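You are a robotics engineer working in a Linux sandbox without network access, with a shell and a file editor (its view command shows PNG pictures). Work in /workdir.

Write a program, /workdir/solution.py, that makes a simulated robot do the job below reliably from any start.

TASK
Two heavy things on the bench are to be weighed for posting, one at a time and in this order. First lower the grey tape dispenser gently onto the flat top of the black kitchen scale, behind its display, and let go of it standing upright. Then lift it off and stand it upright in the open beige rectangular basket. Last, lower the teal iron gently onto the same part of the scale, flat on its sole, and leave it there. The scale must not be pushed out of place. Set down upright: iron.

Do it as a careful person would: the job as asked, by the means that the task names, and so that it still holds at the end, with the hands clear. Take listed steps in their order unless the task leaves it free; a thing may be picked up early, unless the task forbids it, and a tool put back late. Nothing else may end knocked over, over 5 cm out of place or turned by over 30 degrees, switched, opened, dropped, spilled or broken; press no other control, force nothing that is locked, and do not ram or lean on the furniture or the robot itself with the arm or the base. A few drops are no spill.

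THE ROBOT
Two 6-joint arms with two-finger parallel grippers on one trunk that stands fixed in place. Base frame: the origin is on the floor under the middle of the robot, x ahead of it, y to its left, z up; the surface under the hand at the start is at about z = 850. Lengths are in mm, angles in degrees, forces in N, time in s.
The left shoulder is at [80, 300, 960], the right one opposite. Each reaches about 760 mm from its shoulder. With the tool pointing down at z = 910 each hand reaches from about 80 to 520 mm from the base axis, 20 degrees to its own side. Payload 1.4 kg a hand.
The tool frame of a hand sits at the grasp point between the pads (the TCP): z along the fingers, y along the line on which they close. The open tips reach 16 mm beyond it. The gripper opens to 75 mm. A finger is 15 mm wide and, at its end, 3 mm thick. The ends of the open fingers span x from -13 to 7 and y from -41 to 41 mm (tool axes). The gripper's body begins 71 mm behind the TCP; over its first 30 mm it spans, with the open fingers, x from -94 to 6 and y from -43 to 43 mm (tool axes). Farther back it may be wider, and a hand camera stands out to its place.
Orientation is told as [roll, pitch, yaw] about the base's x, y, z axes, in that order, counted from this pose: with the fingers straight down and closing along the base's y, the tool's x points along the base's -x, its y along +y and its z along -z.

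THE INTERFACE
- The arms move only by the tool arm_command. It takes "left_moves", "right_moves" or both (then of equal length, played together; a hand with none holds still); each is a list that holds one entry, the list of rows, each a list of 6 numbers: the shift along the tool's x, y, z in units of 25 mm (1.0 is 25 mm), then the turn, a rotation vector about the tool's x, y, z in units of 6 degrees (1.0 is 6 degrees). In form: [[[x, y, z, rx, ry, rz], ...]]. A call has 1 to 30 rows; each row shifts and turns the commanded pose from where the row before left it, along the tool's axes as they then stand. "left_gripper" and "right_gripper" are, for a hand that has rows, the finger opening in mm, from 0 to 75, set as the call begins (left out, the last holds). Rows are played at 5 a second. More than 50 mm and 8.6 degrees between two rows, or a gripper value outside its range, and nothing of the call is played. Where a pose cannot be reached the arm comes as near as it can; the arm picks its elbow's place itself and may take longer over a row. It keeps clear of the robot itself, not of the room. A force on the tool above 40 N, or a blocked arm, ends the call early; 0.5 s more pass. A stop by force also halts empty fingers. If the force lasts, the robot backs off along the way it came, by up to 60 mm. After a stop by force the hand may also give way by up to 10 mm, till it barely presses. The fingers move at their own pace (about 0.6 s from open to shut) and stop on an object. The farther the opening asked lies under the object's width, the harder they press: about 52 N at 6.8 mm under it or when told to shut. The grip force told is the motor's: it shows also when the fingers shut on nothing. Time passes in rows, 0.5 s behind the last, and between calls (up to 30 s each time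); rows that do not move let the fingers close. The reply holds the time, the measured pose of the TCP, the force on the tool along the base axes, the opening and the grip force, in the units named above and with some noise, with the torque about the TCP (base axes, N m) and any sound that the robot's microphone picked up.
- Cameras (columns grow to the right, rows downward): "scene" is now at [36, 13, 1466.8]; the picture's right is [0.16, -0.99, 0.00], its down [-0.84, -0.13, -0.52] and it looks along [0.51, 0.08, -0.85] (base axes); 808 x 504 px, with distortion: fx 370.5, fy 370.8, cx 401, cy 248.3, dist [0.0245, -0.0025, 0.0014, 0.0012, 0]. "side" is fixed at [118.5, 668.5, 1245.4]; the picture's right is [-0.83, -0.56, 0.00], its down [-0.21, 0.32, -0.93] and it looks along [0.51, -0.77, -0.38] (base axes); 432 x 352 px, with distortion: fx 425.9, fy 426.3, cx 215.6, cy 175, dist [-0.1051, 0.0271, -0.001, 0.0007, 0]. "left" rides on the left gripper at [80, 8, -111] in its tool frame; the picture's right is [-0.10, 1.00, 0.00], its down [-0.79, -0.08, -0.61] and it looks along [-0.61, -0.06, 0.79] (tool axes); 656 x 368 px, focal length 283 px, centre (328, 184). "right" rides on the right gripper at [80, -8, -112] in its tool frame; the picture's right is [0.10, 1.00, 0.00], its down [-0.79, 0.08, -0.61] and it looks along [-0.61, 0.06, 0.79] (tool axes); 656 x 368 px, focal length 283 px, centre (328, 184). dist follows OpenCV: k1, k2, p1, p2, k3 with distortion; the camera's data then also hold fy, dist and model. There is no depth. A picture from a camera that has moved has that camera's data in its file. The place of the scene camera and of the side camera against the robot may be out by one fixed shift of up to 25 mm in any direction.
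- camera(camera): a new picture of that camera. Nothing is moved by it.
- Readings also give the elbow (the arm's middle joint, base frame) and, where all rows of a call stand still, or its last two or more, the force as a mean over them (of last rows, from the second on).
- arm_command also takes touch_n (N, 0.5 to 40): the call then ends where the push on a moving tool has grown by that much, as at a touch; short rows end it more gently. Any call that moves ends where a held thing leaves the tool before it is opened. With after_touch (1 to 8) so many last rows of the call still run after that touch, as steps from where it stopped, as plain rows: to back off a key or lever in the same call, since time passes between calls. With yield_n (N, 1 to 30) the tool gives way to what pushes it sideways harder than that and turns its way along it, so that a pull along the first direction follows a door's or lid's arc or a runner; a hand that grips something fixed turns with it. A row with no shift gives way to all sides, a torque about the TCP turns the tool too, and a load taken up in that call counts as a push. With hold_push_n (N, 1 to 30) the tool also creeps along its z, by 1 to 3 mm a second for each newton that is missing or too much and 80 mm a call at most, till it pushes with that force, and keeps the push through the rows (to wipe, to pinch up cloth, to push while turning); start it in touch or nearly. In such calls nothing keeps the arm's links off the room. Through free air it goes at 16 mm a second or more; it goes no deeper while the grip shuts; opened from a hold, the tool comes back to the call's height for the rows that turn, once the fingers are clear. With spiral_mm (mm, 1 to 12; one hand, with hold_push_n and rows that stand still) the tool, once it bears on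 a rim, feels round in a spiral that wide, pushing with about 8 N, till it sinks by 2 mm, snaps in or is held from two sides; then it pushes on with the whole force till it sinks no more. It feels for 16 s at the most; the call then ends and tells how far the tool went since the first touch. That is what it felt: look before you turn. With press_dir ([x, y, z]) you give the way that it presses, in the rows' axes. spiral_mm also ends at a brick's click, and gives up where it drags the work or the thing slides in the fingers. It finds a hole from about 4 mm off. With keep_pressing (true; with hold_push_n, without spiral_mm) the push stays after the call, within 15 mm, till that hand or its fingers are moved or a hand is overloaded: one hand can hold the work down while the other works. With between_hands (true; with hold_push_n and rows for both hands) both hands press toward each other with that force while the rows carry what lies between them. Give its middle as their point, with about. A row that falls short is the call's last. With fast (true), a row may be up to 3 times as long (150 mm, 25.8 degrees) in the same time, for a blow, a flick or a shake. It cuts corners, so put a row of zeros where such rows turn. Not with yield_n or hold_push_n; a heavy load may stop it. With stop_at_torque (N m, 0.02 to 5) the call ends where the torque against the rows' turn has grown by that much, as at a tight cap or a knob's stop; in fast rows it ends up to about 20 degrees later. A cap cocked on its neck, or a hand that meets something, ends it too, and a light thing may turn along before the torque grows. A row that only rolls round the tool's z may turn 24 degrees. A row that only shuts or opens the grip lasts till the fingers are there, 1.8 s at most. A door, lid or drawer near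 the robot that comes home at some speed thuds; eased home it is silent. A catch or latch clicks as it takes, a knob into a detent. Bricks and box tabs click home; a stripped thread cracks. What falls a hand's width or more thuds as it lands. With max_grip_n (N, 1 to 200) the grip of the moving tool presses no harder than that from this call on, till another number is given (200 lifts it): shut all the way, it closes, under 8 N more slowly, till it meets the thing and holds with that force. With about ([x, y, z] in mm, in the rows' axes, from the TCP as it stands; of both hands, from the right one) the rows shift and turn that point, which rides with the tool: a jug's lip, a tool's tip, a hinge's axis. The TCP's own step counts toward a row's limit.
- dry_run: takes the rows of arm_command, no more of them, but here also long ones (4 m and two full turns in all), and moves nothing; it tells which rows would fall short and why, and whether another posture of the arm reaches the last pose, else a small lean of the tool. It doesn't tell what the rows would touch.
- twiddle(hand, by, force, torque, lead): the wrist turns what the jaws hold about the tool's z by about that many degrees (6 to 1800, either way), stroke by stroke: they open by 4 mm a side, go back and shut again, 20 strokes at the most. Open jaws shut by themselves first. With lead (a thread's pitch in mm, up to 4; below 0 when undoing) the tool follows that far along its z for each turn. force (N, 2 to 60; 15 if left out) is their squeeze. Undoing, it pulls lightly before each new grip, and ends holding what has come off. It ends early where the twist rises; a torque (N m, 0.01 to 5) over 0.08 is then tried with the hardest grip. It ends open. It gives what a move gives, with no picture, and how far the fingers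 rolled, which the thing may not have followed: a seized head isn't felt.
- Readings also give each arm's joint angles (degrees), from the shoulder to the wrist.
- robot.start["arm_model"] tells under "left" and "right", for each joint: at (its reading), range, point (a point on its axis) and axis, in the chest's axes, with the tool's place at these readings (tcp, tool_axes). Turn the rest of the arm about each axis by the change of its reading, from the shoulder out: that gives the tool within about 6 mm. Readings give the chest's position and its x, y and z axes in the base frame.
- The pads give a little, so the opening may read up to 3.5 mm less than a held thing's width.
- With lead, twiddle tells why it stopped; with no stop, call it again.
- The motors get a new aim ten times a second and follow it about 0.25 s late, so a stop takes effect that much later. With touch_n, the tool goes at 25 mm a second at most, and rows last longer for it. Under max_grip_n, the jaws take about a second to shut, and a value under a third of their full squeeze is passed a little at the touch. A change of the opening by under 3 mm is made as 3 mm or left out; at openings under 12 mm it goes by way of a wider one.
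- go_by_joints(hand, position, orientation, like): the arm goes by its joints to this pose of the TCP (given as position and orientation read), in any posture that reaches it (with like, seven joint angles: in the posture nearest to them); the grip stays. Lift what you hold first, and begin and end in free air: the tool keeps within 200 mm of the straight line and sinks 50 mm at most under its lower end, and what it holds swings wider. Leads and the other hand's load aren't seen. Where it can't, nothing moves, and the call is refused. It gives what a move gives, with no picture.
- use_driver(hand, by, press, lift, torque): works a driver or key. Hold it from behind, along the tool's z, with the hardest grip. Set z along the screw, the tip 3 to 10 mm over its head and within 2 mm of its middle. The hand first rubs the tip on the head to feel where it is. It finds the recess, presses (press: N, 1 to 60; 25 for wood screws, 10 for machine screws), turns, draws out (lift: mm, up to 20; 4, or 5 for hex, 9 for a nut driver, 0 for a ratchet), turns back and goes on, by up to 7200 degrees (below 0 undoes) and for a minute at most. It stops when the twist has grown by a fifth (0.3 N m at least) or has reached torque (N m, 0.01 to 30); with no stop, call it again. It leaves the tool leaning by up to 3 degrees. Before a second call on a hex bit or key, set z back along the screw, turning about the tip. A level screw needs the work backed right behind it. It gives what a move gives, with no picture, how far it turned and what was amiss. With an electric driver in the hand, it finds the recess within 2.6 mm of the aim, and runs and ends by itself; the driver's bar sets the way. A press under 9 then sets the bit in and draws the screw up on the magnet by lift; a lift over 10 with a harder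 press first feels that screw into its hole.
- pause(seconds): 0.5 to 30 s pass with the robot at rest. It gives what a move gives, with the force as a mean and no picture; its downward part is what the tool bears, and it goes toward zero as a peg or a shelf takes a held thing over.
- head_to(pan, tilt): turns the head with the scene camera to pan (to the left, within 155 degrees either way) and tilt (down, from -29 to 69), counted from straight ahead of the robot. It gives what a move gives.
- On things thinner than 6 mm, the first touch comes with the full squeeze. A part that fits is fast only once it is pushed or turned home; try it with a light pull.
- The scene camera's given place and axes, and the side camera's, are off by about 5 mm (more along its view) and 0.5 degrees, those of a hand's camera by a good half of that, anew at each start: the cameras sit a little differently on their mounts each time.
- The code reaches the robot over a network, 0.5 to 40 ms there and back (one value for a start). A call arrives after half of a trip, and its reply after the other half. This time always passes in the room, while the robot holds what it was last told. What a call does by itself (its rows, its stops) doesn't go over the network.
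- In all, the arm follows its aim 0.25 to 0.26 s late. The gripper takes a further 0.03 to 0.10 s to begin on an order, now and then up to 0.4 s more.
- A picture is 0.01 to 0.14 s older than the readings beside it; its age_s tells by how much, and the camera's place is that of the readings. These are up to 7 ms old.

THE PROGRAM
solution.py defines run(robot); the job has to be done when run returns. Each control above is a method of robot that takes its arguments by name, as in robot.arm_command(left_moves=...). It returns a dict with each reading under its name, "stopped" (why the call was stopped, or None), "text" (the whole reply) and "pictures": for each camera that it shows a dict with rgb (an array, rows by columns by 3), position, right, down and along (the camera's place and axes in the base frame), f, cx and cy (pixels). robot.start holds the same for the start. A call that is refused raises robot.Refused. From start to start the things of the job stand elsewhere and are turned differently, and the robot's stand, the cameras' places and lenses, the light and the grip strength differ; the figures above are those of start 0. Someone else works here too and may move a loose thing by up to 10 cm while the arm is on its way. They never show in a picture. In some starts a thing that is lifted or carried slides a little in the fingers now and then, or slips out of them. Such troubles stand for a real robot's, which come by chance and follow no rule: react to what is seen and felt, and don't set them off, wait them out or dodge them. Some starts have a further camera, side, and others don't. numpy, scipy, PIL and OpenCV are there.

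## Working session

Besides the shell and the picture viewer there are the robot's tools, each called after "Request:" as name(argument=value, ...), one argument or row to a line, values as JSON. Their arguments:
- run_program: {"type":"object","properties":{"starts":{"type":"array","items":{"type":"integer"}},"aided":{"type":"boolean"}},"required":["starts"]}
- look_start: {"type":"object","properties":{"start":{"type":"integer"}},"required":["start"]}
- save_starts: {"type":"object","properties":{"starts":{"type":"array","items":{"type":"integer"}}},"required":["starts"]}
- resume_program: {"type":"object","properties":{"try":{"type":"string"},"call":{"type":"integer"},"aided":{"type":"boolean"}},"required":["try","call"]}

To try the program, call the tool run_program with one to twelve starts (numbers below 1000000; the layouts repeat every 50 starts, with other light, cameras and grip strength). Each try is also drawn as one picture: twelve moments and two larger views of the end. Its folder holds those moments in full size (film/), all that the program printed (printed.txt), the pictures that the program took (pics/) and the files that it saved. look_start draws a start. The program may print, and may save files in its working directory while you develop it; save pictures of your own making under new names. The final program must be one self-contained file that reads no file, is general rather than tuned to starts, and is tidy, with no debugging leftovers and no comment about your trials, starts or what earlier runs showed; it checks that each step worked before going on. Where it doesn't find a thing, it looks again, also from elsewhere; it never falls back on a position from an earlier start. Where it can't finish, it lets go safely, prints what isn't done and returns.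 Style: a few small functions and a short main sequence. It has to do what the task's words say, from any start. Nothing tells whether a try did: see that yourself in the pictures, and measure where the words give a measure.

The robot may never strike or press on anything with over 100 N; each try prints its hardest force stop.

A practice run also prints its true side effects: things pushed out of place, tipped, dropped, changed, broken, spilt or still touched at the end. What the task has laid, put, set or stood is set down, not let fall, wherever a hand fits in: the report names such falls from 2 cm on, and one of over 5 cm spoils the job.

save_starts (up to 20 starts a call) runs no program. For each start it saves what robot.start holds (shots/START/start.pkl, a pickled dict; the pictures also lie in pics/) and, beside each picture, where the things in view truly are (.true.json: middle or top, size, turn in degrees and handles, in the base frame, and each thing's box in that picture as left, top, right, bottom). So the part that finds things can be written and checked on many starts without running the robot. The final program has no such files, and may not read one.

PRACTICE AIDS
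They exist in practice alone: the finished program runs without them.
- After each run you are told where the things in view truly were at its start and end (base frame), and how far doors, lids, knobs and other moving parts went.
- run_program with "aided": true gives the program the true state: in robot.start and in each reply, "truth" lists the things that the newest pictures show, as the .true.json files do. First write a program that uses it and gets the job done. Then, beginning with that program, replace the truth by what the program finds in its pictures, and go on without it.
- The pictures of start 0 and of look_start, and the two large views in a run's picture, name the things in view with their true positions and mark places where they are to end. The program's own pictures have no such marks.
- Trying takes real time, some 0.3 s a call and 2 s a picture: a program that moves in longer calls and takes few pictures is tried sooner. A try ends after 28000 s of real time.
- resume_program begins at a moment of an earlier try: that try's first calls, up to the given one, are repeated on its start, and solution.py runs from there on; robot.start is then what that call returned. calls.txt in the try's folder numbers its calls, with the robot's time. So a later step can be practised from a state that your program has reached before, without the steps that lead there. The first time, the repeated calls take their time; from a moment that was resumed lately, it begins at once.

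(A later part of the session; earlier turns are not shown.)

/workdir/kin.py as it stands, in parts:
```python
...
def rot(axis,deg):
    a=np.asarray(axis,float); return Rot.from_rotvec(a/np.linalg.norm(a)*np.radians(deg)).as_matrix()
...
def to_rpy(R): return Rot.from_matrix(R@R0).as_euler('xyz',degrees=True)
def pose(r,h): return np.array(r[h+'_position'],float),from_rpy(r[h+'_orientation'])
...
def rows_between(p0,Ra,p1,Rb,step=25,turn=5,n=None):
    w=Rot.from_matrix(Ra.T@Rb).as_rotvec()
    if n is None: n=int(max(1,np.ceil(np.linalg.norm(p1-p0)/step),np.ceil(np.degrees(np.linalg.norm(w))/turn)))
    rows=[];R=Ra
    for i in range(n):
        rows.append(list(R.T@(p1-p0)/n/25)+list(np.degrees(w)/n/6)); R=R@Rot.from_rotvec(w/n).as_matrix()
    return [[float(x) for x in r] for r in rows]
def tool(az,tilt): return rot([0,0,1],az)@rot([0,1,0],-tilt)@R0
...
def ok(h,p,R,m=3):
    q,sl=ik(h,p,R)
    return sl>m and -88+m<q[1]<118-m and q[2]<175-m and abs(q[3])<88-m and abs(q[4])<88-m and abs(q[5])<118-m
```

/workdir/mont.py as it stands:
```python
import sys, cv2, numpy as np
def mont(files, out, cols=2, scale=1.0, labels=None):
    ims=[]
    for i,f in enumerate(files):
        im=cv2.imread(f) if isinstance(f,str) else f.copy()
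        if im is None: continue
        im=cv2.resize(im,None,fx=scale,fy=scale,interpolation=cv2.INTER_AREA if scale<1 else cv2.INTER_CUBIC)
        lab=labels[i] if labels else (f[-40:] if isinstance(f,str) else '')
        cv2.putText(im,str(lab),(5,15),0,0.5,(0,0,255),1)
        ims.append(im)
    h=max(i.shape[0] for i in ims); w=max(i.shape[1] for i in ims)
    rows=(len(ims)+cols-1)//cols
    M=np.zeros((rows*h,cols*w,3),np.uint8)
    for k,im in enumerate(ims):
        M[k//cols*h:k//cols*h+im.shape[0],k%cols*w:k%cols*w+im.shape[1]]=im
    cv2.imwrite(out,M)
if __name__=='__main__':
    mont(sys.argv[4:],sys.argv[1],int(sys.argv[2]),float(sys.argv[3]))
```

View /workdir/tmp/m1.png

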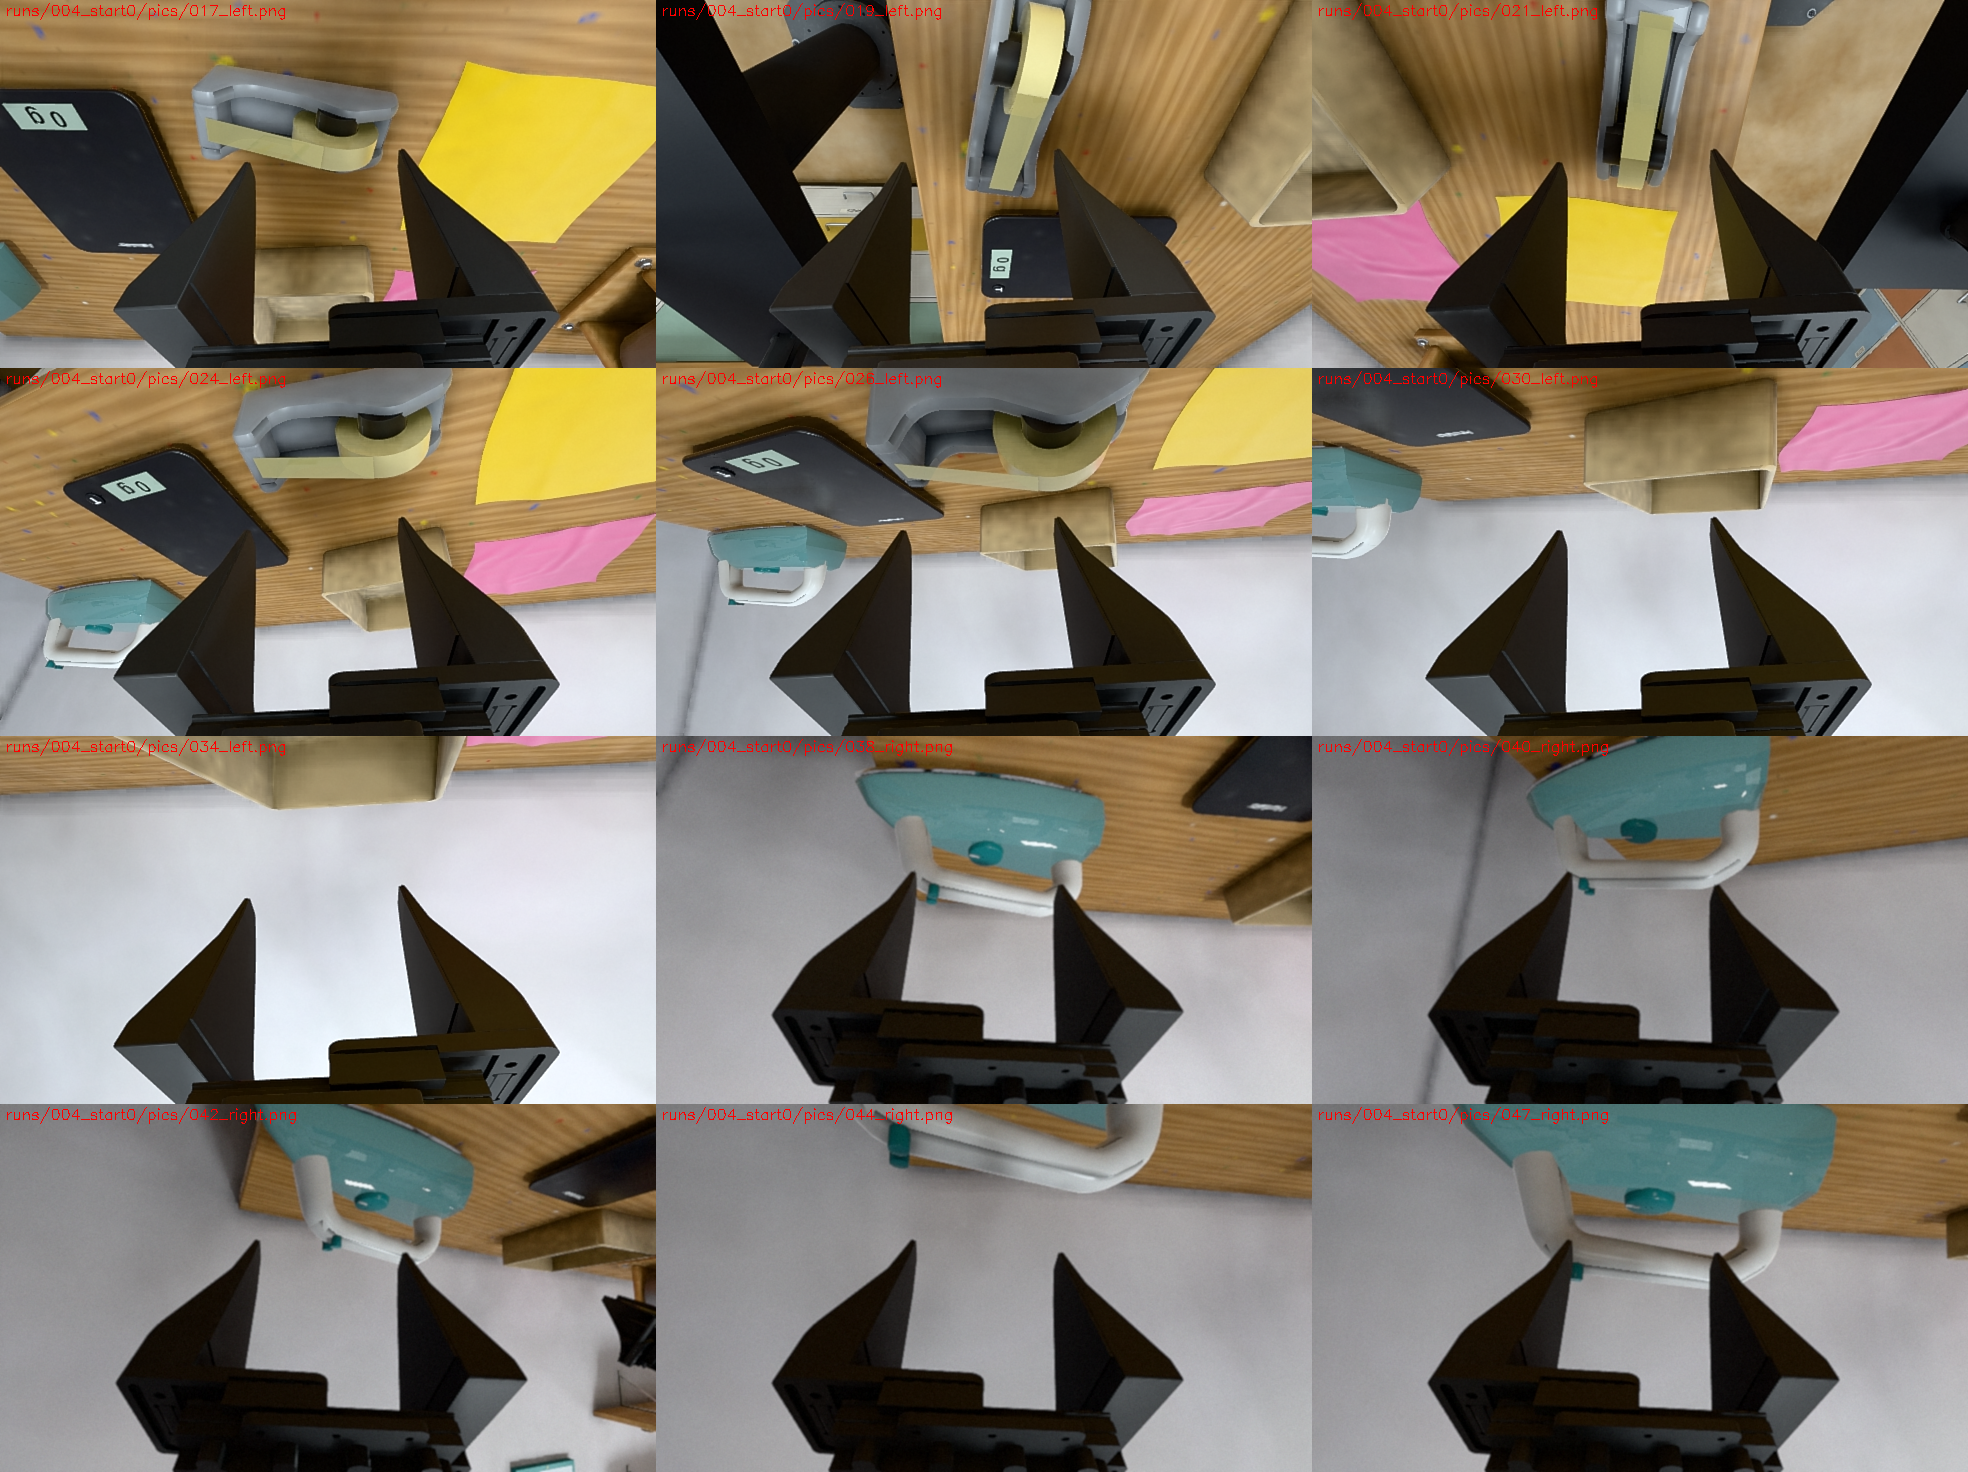

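```bash
cd /workdir; python3 - <<'E'
import cv2
from mont import mont
P='runs/004_start0/pics/'
a=cv2.imread(P+'015_scene.png'); b=cv2.imread(P+'035_scene.png')
mont([a,b,cv2.resize(cv2.imread(P+'028_side.png'),None,fx=1.4,fy=1.4),cv2.resize(cv2.imread(P+'036_side.png'),None,fx=1.4,fy=1.4)],'tmp/m1.png',2,1)
E
```

```text
(no output)
```

View /workdir/tmp/m1.png

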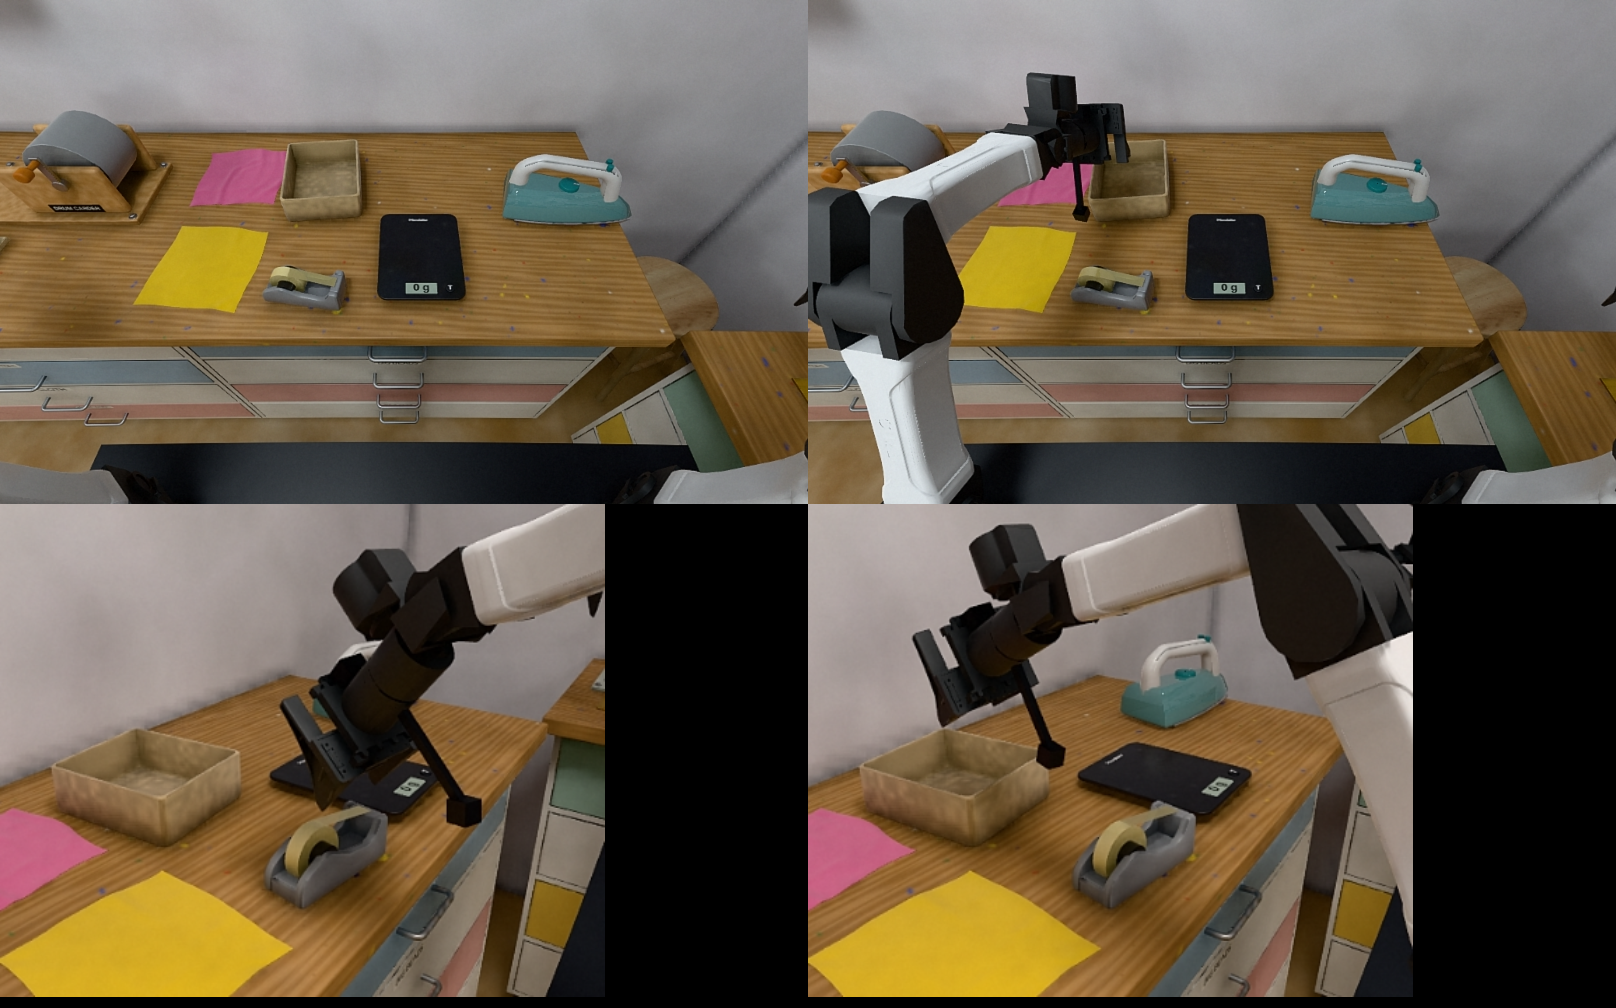

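```bash
cd /workdir; python3 - <<'E'
import cv2
from mont import mont
P='runs/004_start0/pics/'
def crop(f,x0,y0,x1,y1,s): return cv2.resize(cv2.imread(f)[y0:y1,x0:x1],None,fx=s,fy=s,interpolation=cv2.INTER_CUBIC)
mont([crop(P+'017_left.png',180,50,420,190,3.4),crop(P+'026_left.png',200,0,500,140,2.7),crop(P+'019_left.png',280,0,460,200,2.4),crop(P+'021_left.png',250,0,430,200,2.4),crop(P+'036_side.png',175,205,290,295,5.4),crop('shots/0/pics/000_left.png',0,110,280,330,2.2)],'tmp/m1.png',2,1)
E
```

```text
(no output)
```

View /workdir/tmp/m1.png

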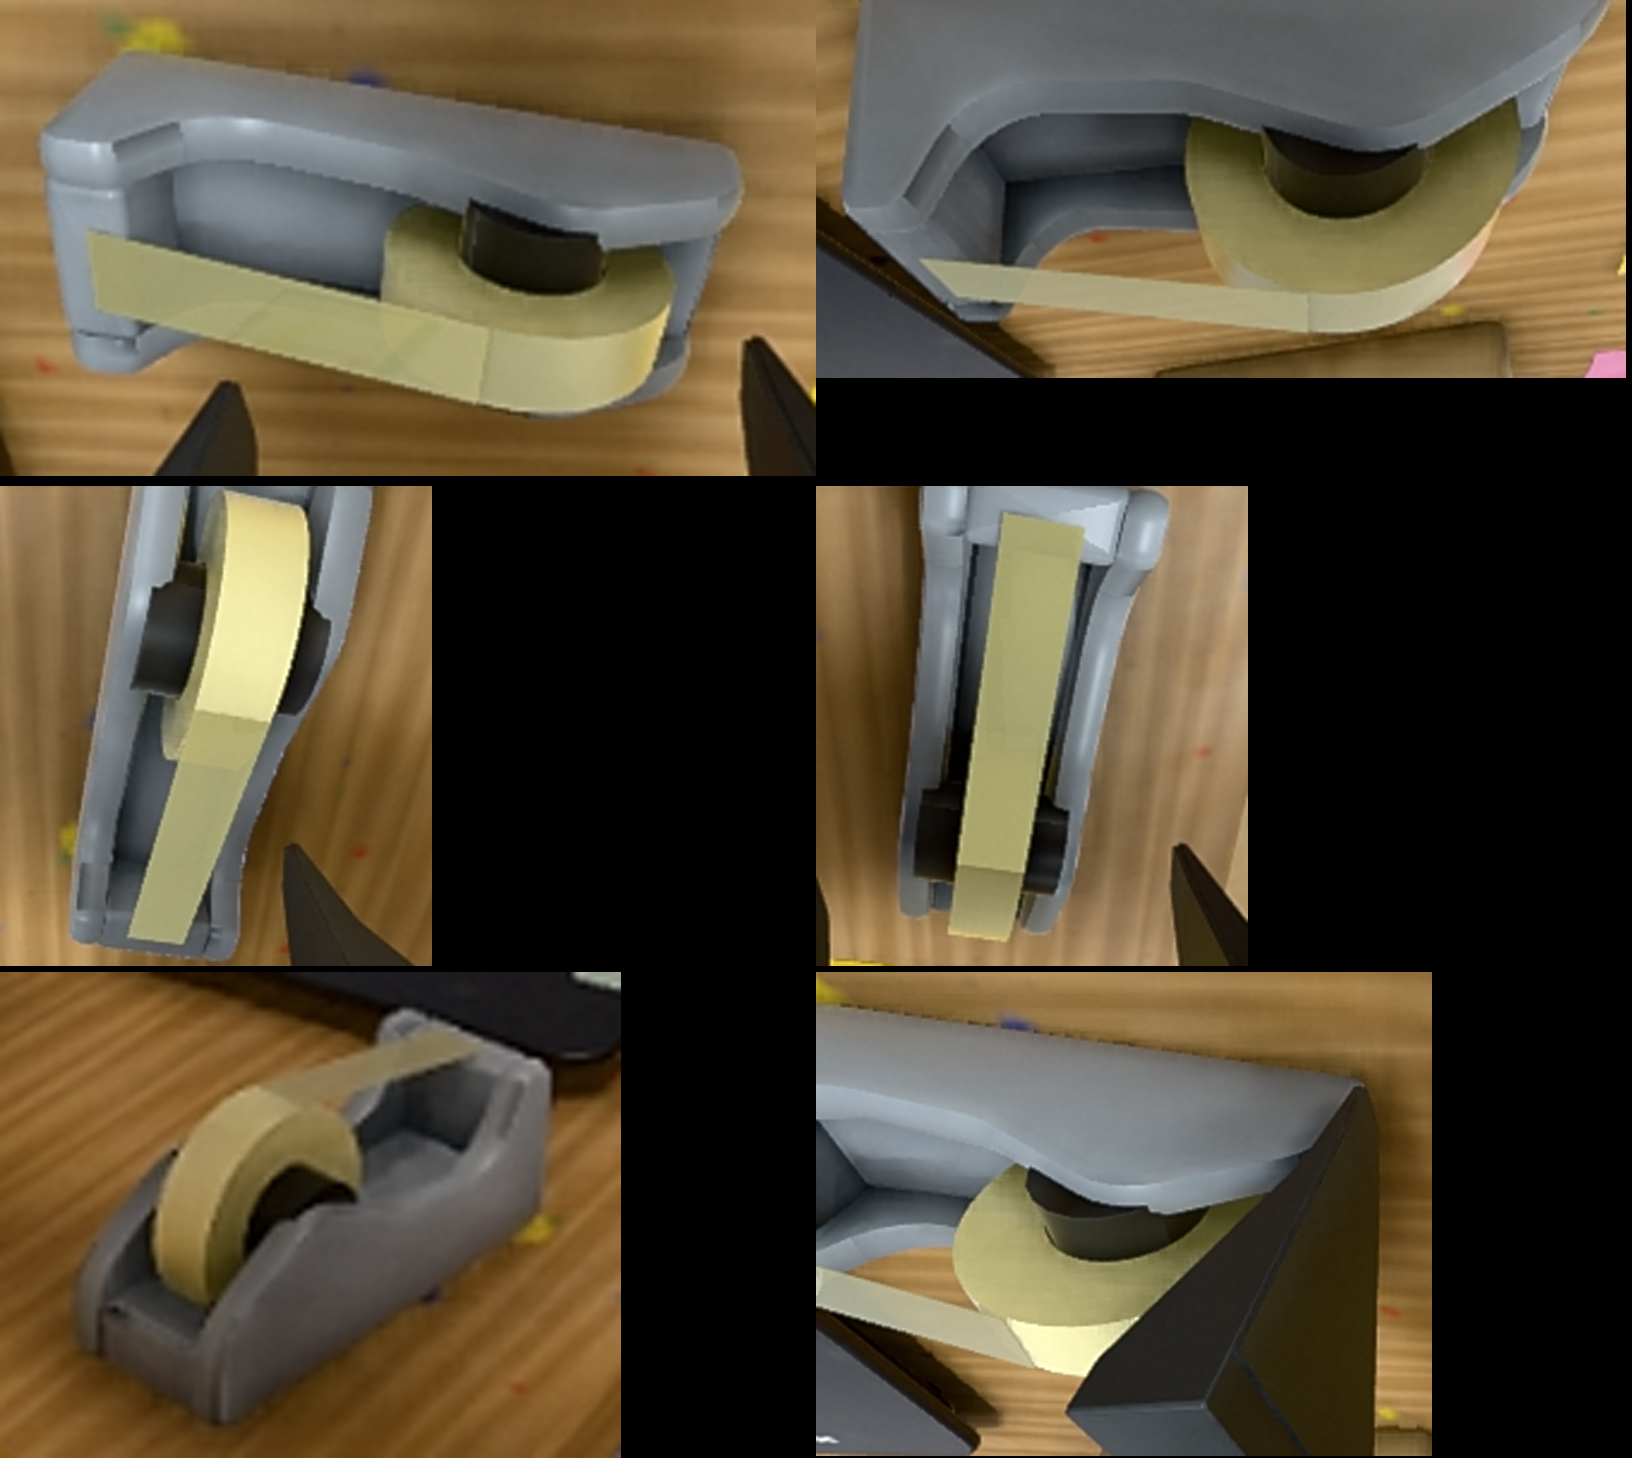

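```bash
cd /workdir; cat > x2.py <<'E'
def run(robot):
    import pickle,sys
    sys.stdout=open('out.txt','w',buffering=1)
    log=[]
    last=[robot.start]
    def show(r):
        log.append(r)
        if 't' in r: last[0]=r
        return r
    def goto(h,p,R):
        if not ok(h,np.array(p),R): print('no ik',p); return False
        try: show(robot.go_by_joints(hand=h,position=[float(x) for x in p],orientation=[float(x) for x in to_rpy(R)])); return True
        except robot.Refused as e: print('refused',p,e); return False
    r=show(robot.start)
    T={t['name']:t for t in r['truth'] if 'centre' in t}
    mv={}
    for h in ['left','right']:
        p,R=pose(r,h); p1=p+[0,0,65]; p2=np.array([p[0],p[1],1060]); R2=rot([0,1,0],-30)@R
        mv[h+'_moves']=[rows_between(p,R,p1,R,n=3)+rows_between(p1,R,p2,R2,n=6)]
    show(robot.arm_command(**mv))
    goto('right',[250,-520,1080],tool(-50,20)); goto('left',[250,520,1080],tool(50,20))
    show(robot.head_to(pan=-5,tilt=50))
    r=show(robot.camera(camera='scene'))
    T.update({t['name']:t for t in r['truth'] if 'centre' in t})
    d=T['tape dispenser']; c=np.array(d['centre'])
    rad=np.degrees(np.arctan2(c[1]-300,c[0]-60))
    az=(d['yaw']-rad+90)%180-90+rad
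    for a,t,back,up in [(az,10,0,90),(az,45,60,70),(az+(70 if az<rad else -70),20,30,80)]:
        R=tool(a,t); e=np.array([np.cos(np.radians(a)),np.sin(np.radians(a)),0])
        if goto('left',c-back*e+[0,0,up],R): show(robot.camera(camera='left'))
    s=np.array(T['kitchen scale']['centre']); rad=np.degrees(np.arctan2(s[1]-300,s[0]-60)); e=np.array([np.cos(np.radians(rad)),np.sin(np.radians(rad)),0])
    if goto('left',s-110*e+[0,0,130],tool(rad,30)): show(robot.camera(camera='left'))
    if 'scrap basket' in T:
        s=np.array(T['scrap basket']['centre']); rad=np.degrees(np.arctan2(s[1]-300,s[0]-60)); e=np.array([np.cos(np.radians(rad)),np.sin(np.radians(rad)),0])
        if goto('left',s-180*e+[0,0,110],tool(rad,35)): show(robot.camera(camera='left'))
    goto('left',[250,520,1080],tool(50,20))
    d=T['iron']; c=np.array(d['handles'][0])
    rad=np.degrees(np.arctan2(c[1]+300,c[0]-60))
    az=(d['yaw']-rad+90)%180-90+rad
    for a,back in [(az,30),(rad,70),(az+(60 if az<rad else -60),60)]:
        e=np.array([np.cos(np.radians(a)),np.sin(np.radians(a)),0]); er=np.array([np.cos(np.radians(rad)),np.sin(np.radians(rad)),0])
        p=c-back*e+[0,0,75]
        for t in range(10,60,5):
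            R=rot([-er[1],er[0],0],-t)@tool(a,0)
            if ok('right',p,R): break
        if goto('right',p,R): show(robot.camera(camera='right'))
    pickle.dump(log,open('log.pkl','wb'))
E
cat kin.py x2.py > solution.py
```

```text
(no output)
```

Request:
run_program(
  starts=[1,2,4,6,7,12],
  aided=true,
)

```text
start 1: the program ran to its end; ended at 16 s after 20 calls; force stops 0; side effects: none; picture: runs/005_start1/film.png
truly, at the start (base frame, mm): tape dispenser middle [400.0, 183.0, 886.0], turned -159.0 degrees; kitchen scale pan top [528.0, -50.0, 868.0], turned -90.0 degrees; scrap basket top [794.0, 89.0, 856.0], turned 15.0 degrees; iron middle [475.0, -314.0, 926.0], turned 153.0 degrees; felt square middle [492.0, 388.0, 851.0], its own corners [[400.0, 498.0, 851.0], [381.0, 302.0, 851.0], [578.0, 282.0, 852.0], [598.0, 478.0, 851.0]], 100% lying open; iron heat dial middle [462.0, -307.0, 929.0], turned to 0.0 degrees (shut 0.0, open 270.0); kitchen scale tare button middle [424.0, -105.0, 869.0], slid to -0.0 (shut 0.0, open 2.0); foil board middle [220.0, -700.0, 852.0], turned -180.0 degrees; kitchen scale middle [510.0, -50.0, 859.0], turned -90.0 degrees; linen square middle [765.0, 386.0, 851.0], its own corners [[656.0, 483.0, 852.0], [665.0, 288.0, 851.0], [862.0, 296.0, 853.0], [853.0, 490.0, 853.0]], 100% lying open; tailors chalk drawer middle [586.0, -3.0, 688.0], slid to 0.0 (shut 0.0, open 382.0); drum carder crank middle [596.0, 670.0, 996.0], turned to 0.0 degrees (shut 0.0, open 360.0); scrap basket middle [794.0, 89.0, 885.0], turned 15.0 degrees
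truly, at the end (base frame, mm): tape dispenser middle [400.0, 183.0, 886.0], turned -159.0 degrees; kitchen scale pan top [528.0, -50.0, 868.0], turned -90.0 degrees; scrap basket top [794.0, 89.0, 856.0], turned 15.0 degrees; iron middle [475.0, -314.0, 926.0], turned 153.0 degrees; iron heat dial middle [462.0, -307.0, 929.0], turned to 0.0 degrees (shut 0.0, open 270.0); kitchen scale tare button middle [424.0, -105.0, 869.0], slid to -0.0 (shut 0.0, open 2.0); felt square middle [492.0, 388.0, 851.0], its own corners [[400.0, 498.0, 851.0], [381.0, 302.0, 851.0], [578.0, 282.0, 852.0], [598.0, 478.0, 851.0]], 100% lying open; kitchen scale middle [510.0, -50.0, 859.0], turned -90.0 degrees; drum carder crank middle [596.0, 670.0, 996.0], turned to 0.0 degrees (shut 0.0, open 360.0)
truly, parts that move: iron heat dial turns from 0 (shut) to 270 (open) degrees: 0 at the start, 0 to 0 on the way, 0 at the end; kitchen scale tare button slides from 0 (shut) to 2 (open) mm: -0 at the start, -0 to -0 on the way, -0 at the end; tailors chalk drawer slides from 0 (shut) to 382 (open) mm: 0 at the start, 0 to 0 on the way, 0 at the end; drum carder crank turns from 0 (shut) to 360 (open) degrees: 0 at the start, 0 to 0 on the way, 0 at the end; embossing mill bed slides from 0 (shut) to 200 (open) mm: 0 at the start, 0 to 0 on the way, 0 at the end; embossing mill pattern roll turns from 0 (shut) to 360 (open) degrees: 0 at the start, 0 to 0 on the way, 0 at the end

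start 2: the program ran to its end; ended at 15 s after 20 calls; force stops 0; side effects: none; picture: runs/005_start2/film.png
truly, at the start (base frame, mm): tape dispenser middle [388.0, 248.0, 886.0], turned -46.0 degrees; kitchen scale pan top [478.0, 0.0, 868.0], turned -90.0 degrees; scrap basket top [717.0, 173.0, 856.0], turned -102.0 degrees; iron middle [640.0, -273.0, 926.0], turned -54.0 degrees; felt square middle [442.0, 438.0, 851.0], its own corners [[350.0, 548.0, 851.0], [331.0, 352.0, 851.0], [528.0, 332.0, 852.0], [548.0, 528.0, 851.0]], 100% lying open; kitchen scale tare button middle [374.0, -55.0, 869.0], slid to -0.0 (shut 0.0, open 2.0); iron heat dial middle [649.0, -285.0, 929.0], turned to 0.0 degrees (shut 0.0, open 270.0); drum carder crank middle [546.0, 720.0, 996.0], turned to 0.0 degrees (shut 0.0, open 360.0); kitchen scale middle [460.0, 0.0, 859.0], turned -90.0 degrees; drum carder drum middle [650.0, 720.0, 960.0], turned to 0.0 degrees (shut 0.0, open 360.0); wool feed board middle [470.0, 920.0, 862.0], turned -90.0 degrees; linen square middle [715.0, 436.0, 851.0], its own corners [[606.0, 533.0, 852.0], [615.0, 338.0, 851.0], [812.0, 346.0, 853.0], [803.0, 540.0, 853.0]], 100% lying open; foil board middle [170.0, -650.0, 852.0], turned -180.0 degrees; tailors chalk drawer middle [536.0, 47.0, 688.0], slid to 0.0 (shut 0.0, open 382.0)
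truly, at the end (base frame, mm): tape dispenser middle [388.0, 248.0, 886.0], turned -46.0 degrees; kitchen scale pan top [478.0, 0.0, 868.0], turned -90.0 degrees; scrap basket top [717.0, 173.0, 856.0], turned -102.0 degrees; iron middle [640.0, -273.0, 926.0], turned -54.0 degrees; iron heat dial middle [649.0, -285.0, 929.0], turned to 0.0 degrees (shut 0.0, open 270.0); felt square middle [442.0, 438.0, 851.0], its own corners [[350.0, 548.0, 851.0], [331.0, 352.0, 851.0], [528.0, 332.0, 852.0], [548.0, 528.0, 851.0]], 100% lying open; kitchen scale tare button middle [374.0, -55.0, 869.0], slid to -0.0 (shut 0.0, open 2.0); kitchen scale middle [460.0, 0.0, 859.0], turned -90.0 degrees; drum carder crank middle [546.0, 720.0, 996.0], turned to 0.0 degrees (shut 0.0, open 360.0)
truly, parts that move: kitchen scale tare button slides from 0 (shut) to 2 (open) mm: -0 at the start, -0 to -0 on the way, -0 at the end; iron heat dial turns from 0 (shut) to 270 (open) degrees: 0 at the start, 0 to 0 on the way, 0 at the end; drum carder crank turns from 0 (shut) to 360 (open) degrees: 0 at the start, 0 to 0 on the way, 0 at the end; drum carder drum turns from 0 (shut) to 360 (open) degrees: 0 at the start, 0 to 0 on the way, 0 at the end; tailors chalk drawer slides from 0 (shut) to 382 (open) mm: 0 at the start, 0 to 0 on the way, 0 at the end; embossing mill bed slides from 0 (shut) to 200 (open) mm: 0 at the start, 0 to 0 on the way, 0 at the end; embossing mill pattern roll turns from 0 (shut) to 360 (open) degrees: 0 at the start, 0 to 0 on the way, 0 at the end; embossing mill crank turns from 0 (shut) to 1080 (open) degrees: 0 at the start, 0 to 0 on the way, 0 at the end

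start 4: the program ran to its end; ended at 17 s after 22 calls; force stops 0; side effects: none; picture: runs/005_start4/film.png
truly, at the start (base frame, mm): tape dispenser middle [373.0, 195.0, 886.0], turned -132.0 degrees; kitchen scale pan top [478.0, -50.0, 868.0], turned -90.0 degrees; scrap basket top [717.0, 124.0, 856.0], turned -148.0 degrees; iron middle [564.0, -334.0, 926.0], turned 75.0 degrees; felt square middle [442.0, 388.0, 851.0], its own corners [[350.0, 498.0, 851.0], [331.0, 302.0, 851.0], [528.0, 282.0, 852.0], [548.0, 478.0, 851.0]], 100% lying open; iron heat dial middle [568.0, -320.0, 929.0], turned to 0.0 degrees (shut 0.0, open 270.0); kitchen scale tare button middle [374.0, -105.0, 869.0], slid to -0.0 (shut 0.0, open 2.0); kitchen scale middle [460.0, -50.0, 859.0], turned -90.0 degrees; tailors chalk drawer middle [536.0, -3.0, 688.0], slid to 0.0 (shut 0.0, open 382.0); linen square middle [715.0, 386.0, 851.0], its own corners [[606.0, 483.0, 852.0], [615.0, 288.0, 851.0], [812.0, 296.0, 853.0], [803.0, 490.0, 853.0]], 100% lying open; scrap basket middle [717.0, 124.0, 885.0], turned -148.0 degrees
truly, at the end (base frame, mm): tape dispenser middle [373.0, 195.0, 886.0], turned -132.0 degrees; kitchen scale pan top [478.0, -50.0, 868.0], turned -90.0 degrees; scrap basket top [717.0, 124.0, 856.0], turned -148.0 degrees; iron middle [564.0, -334.0, 926.0], turned 75.0 degrees; iron heat dial middle [568.0, -320.0, 929.0], turned to 0.0 degrees (shut 0.0, open 270.0); felt square middle [442.0, 388.0, 851.0], its own corners [[350.0, 498.0, 851.0], [331.0, 302.0, 851.0], [528.0, 282.0, 852.0], [548.0, 478.0, 851.0]], 100% lying open; kitchen scale tare button middle [374.0, -105.0, 869.0], slid to -0.0 (shut 0.0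, open 2.0); drum carder crank middle [546.0, 670.0, 996.0], turned to 0.0 degrees (shut 0.0, open 360.0); kitchen scale middle [460.0, -50.0, 859.0], turned -90.0 degrees; drum carder drum middle [650.0, 670.0, 960.0], turned to 0.0 degrees (shut 0.0, open 360.0)
truly, parts that move: iron heat dial turns from 0 (shut) to 270 (open) degrees: 0 at the start, 0 to 0 on the way, 0 at the end; kitchen scale tare button slides from 0 (shut) to 2 (open) mm: -0 at the start, -0 to -0 on the way, -0 at the end; tailors chalk drawer slides from 0 (shut) to 382 (open) mm: 0 at the start, 0 to 0 on the way, 0 at the end; drum carder crank turns from 0 (shut) to 360 (open) degrees: 0 at the start, 0 to 0 on the way, 0 at the end; embossing mill bed slides from 0 (shut) to 200 (open) mm: 0 at the start, 0 to 0 on the way, 0 at the end; drum carder drum turns from 0 (shut) to 360 (open) degrees: 0 at the start, 0 to 0 on the way, 0 at the end

start 6: the program ran to its end; ended at 16 s after 22 calls; force stops 0; side effects: none; picture: runs/005_start6/film.png
truly, at the start (base frame, mm): tape dispenser middle [383.0, 255.0, 886.0], turned 136.0 degrees; kitchen scale pan top [478.0, 0.0, 868.0], turned -90.0 degrees; scrap basket top [769.0, 171.0, 856.0], turned 105.0 degrees; iron middle [620.0, -230.0, 926.0], turned 2.0 degrees; felt square middle [442.0, 438.0, 851.0], its own corners [[350.0, 548.0, 851.0], [331.0, 352.0, 851.0], [528.0, 332.0, 852.0], [548.0, 528.0, 851.0]], 100% lying open; kitchen scale tare button middle [374.0, -55.0, 869.0], slid to -0.0 (shut 0.0, open 2.0); iron heat dial middle [635.0, -230.0, 929.0], turned to 0.0 degrees (shut 0.0, open 270.0); linen square middle [715.0, 436.0, 851.0], its own corners [[606.0, 533.0, 852.0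], [615.0, 338.0, 851.0], [812.0, 346.0, 853.0], [803.0, 540.0, 853.0]], 100% lying open; scrap basket middle [769.0, 171.0, 885.0], turned 105.0 degrees; kitchen scale middle [460.0, 0.0, 859.0], turned -90.0 degrees; tailors chalk drawer middle [536.0, 47.0, 688.0], slid to 0.0 (shut 0.0, open 382.0); foil board middle [170.0, -650.0, 852.0], turned -180.0 degrees; drum carder crank middle [546.0, 720.0, 996.0], turned to 0.0 degrees (shut 0.0, open 360.0); big beads drawer middle [536.0, 47.0, 510.0], slid to 0.0 (shut 0.0, open 382.0)
truly, at the end (base frame, mm): tape dispenser middle [383.0, 255.0, 886.0], turned 136.0 degrees; kitchen scale pan top [478.0, 0.0, 868.0], turned -90.0 degrees; scrap basket top [769.0, 171.0, 856.0], turned 105.0 degrees; iron middle [620.0, -230.0, 926.0], turned 2.0 degrees; iron heat dial middle [635.0, -230.0, 929.0], turned to 0.0 degrees (shut 0.0, open 270.0); felt square middle [442.0, 438.0, 851.0], its own corners [[350.0, 548.0, 851.0], [331.0, 352.0, 851.0], [528.0, 332.0, 852.0], [548.0, 528.0, 851.0]], 100% lying open; drum carder crank middle [546.0, 720.0, 996.0], turned to 0.0 degrees (shut 0.0, open 360.0); kitchen scale middle [460.0, 0.0, 859.0], turned -90.0 degrees; kitchen scale tare button middle [374.0, -55.0, 869.0], slid to -0.0 (shut 0.0, open 2.0)
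truly, parts that move: kitchen scale tare button slides from 0 (shut) to 2 (open) mm: -0 at the start, -0 to -0 on the way, -0 at the end; iron heat dial turns from 0 (shut) to 270 (open) degrees: 0 at the start, 0 to 0 on the way, 0 at the end; tailors chalk drawer slides from 0 (shut) to 382 (open) mm: 0 at the start, 0 to 0 on the way, 0 at the end; drum carder crank turns from 0 (shut) to 360 (open) degrees: 0 at the start, 0 to 0 on the way, 0 at the end; big beads drawer slides from 0 (shut) to 382 (open) mm: 0 at the start, 0 to 0 on the way, 0 at the end; drum carder drum turns from 0 (shut) to 360 (open) degrees: 0 at the start, 0 to 0 on the way, 0 at the end; embossing mill crank turns from 0 (shut) to 1080 (open) degrees: 0 at the start, 0 to 0 on the way, 0 at the end; embossing mill bed slides from 0 (shut) to 200 (open) mm: 0 at the start, 0 to 0 on the way, 0 at the end

start 7: the program ran to its end; ended at 17 s after 22 calls; force stops 0; side effects: none; picture: runs/005_start7/film.png
truly, at the start (base frame, mm): tape dispenser middle [368.0, 162.0, 886.0], turned 1.0 degrees; kitchen scale pan top [478.0, 0.0, 868.0], turned -90.0 degrees; scrap basket top [758.0, 173.0, 856.0], turned -135.0 degrees; iron middle [363.0, -259.0, 926.0], turned -75.0 degrees; iron heat dial middle [367.0, -273.0, 929.0], turned to 0.0 degrees (shut 0.0, open 270.0); felt square middle [442.0, 438.0, 851.0], its own corners [[350.0, 548.0, 851.0], [331.0, 352.0, 851.0], [528.0, 332.0, 852.0], [548.0, 528.0, 851.0]], 100% lying open; kitchen scale tare button middle [374.0, -55.0, 869.0], slid to -0.0 (shut 0.0, open 2.0); kitchen scale middle [460.0, 0.0, 859.0], turned -90.0 degrees; linen square middle [715.0, 436.0, 851.0], its own corners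 [[606.0, 533.0, 852.0], [615.0, 338.0, 851.0], [812.0, 346.0, 853.0], [803.0, 540.0, 853.0]], 100% lying open; tailors chalk drawer middle [536.0, 47.0, 688.0], slid to 0.0 (shut 0.0, open 382.0); scrap basket middle [758.0, 173.0, 885.0], turned -135.0 degrees
truly, at the end (base frame, mm): tape dispenser middle [410.0, 126.0, 886.0], turned 0.0 degrees; kitchen scale pan top [478.0, 0.0, 868.0], turned -90.0 degrees; scrap basket top [758.0, 173.0, 856.0], turned -135.0 degrees; iron middle [363.0, -259.0, 926.0], turned -75.0 degrees; iron heat dial middle [367.0, -273.0, 929.0], turned to 0.0 degrees (shut 0.0, open 270.0); kitchen scale tare button middle [374.0, -55.0, 869.0], slid to -0.0 (shut 0.0, open 2.0); felt square middle [442.0, 438.0, 851.0], its own corners [[350.0, 548.0, 851.0], [331.0, 352.0, 851.0], [528.0, 332.0, 852.0], [548.0, 528.0, 851.0]], 100% lying open; kitchen scale middle [460.0, 0.0, 859.0], turned -90.0 degrees; drum carder crank middle [546.0, 720.0, 996.0], turned to 0.0 degrees (shut 0.0, open 360.0)
truly, parts that move: iron heat dial turns from 0 (shut) to 270 (open) degrees: 0 at the start, 0 to 0 on the way, 0 at the end; kitchen scale tare button slides from 0 (shut) to 2 (open) mm: -0 at the start, -0 to -0 on the way, -0 at the end; tailors chalk drawer slides from 0 (shut) to 382 (open) mm: 0 at the start, 0 to 0 on the way, 0 at the end; drum carder crank turns from 0 (shut) to 360 (open) degrees: 0 at the start, 0 to 0 on the way, 0 at the end; embossing mill crank turns from 0 (shut) to 1080 (open) degrees: 0 at the start, 0 to 0 on the way, 0 at the end; embossing mill bed slides from 0 (shut) to 200 (open) mm: 0 at the start, 0 to 0 on the way, 0 at the end; embossing mill pattern roll turns from 0 (shut) to 360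 (open) degrees: 0 at the start, 0 to 0 on the way, 0 at the end

start 12: the program ran to its end; ended at 17 s after 20 calls; force stops 0; side effects: none; picture: runs/005_start12/film.png
truly, at the start (base frame, mm): tape dispenser middle [446.0, 57.0, 886.0], turned -32.0 degrees; kitchen scale pan top [478.0, -150.0, 868.0], turned -90.0 degrees; scrap basket top [712.0, -31.0, 856.0], turned -62.0 degrees; iron middle [613.0, -395.0, 926.0], turned 92.0 degrees; felt square middle [442.0, 288.0, 851.0], its own corners [[350.0, 398.0, 851.0], [331.0, 202.0, 851.0], [528.0, 182.0, 852.0], [548.0, 378.0, 851.0]], 100% lying open; kitchen scale tare button middle [374.0, -205.0, 869.0], slid to -0.0 (shut 0.0, open 2.0); kitchen scale middle [460.0, -150.0, 859.0], turned -90.0 degrees; tailors chalk drawer middle [536.0, -103.0, 688.0], slid to 0.0 (shut 0.0, open 382.0); linen square middle [715.0, 286.0, 851.0], its own corners [[606.0, 383.0, 852.0], [615.0, 188.0, 851.0], [812.0, 196.0, 853.0], [803.0, 390.0, 853.0]], 100% lying open; drum carder crank middle [546.0, 570.0, 996.0], turned to 0.0 degrees (shut 0.0, open 360.0); drum carder drum middle [650.0, 570.0, 960.0], turned to 0.0 degrees (shut 0.0, open 360.0); scrap basket middle [712.0, -31.0, 885.0], turned -62.0 degrees; big beads drawer middle [536.0, -103.0, 510.0], slid to 0.0 (shut 0.0, open 382.0)
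truly, at the end (base frame, mm): tape dispenser middle [508.0, 95.0, 886.0], turned -31.0 degrees; kitchen scale pan top [478.0, -150.0, 868.0], turned -90.0 degrees; scrap basket top [712.0, -31.0, 856.0], turned -62.0 degrees; iron middle [613.0, -395.0, 926.0], turned 92.0 degrees; iron heat dial middle [612.0, -380.0, 929.0], turned to 0.0 degrees (shut 0.0, open 270.0); kitchen scale middle [460.0, -150.0, 859.0], turned -90.0 degrees; kitchen scale tare button middle [374.0, -205.0, 869.0], slid to -0.0 (shut 0.0, open 2.0); drum carder crank middle [546.0, 570.0, 996.0], turned to 0.0 degrees (shut 0.0, open 360.0); felt square middle [442.0, 288.0, 851.0], its own corners [[350.0, 398.0, 851.0], [331.0, 202.0, 851.0], [528.0, 182.0, 852.0], [548.0, 378.0, 851.0]], 100% lying open; wool feed board middle [470.0, 770.0, 862.0], turned -90.0 degrees; scrap basket middle [712.0, -31.0, 885.0], turned -62.0 degrees; drum carder drum middle [650.0, 570.0, 960.0], turned to 0.0 degrees (shut 0.0, open 360.0); tailors chalk drawer middle [536.0, -103.0, 688.0], slid to 0.0 (shut 0.0, open 382.0)
truly, parts that move: kitchen scale tare button slides from 0 (shut) to 2 (open) mm: -0 at the start, -0 to -0 on the way, -0 at the end; tailors chalk drawer slides from 0 (shut) to 382 (open) mm: 0 at the start, 0 to 0 on the way, 0 at the end; drum carder crank turns from 0 (shut) to 360 (open) degrees: 0 at the start, 0 to 0 on the way, 0 at the end; drum carder drum turns from 0 (shut) to 360 (open) degrees: 0 at the start, 0 to 0 on the way, 0 at the end; big beads drawer slides from 0 (shut) to 382 (open) mm: 0 at the start, 0 to 0 on the way, 0 at the end; iron heat dial turns from 0 (shut) to 270 (open) degrees: 0 at the start, 0 to 0 on the way, 0 at the end
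```

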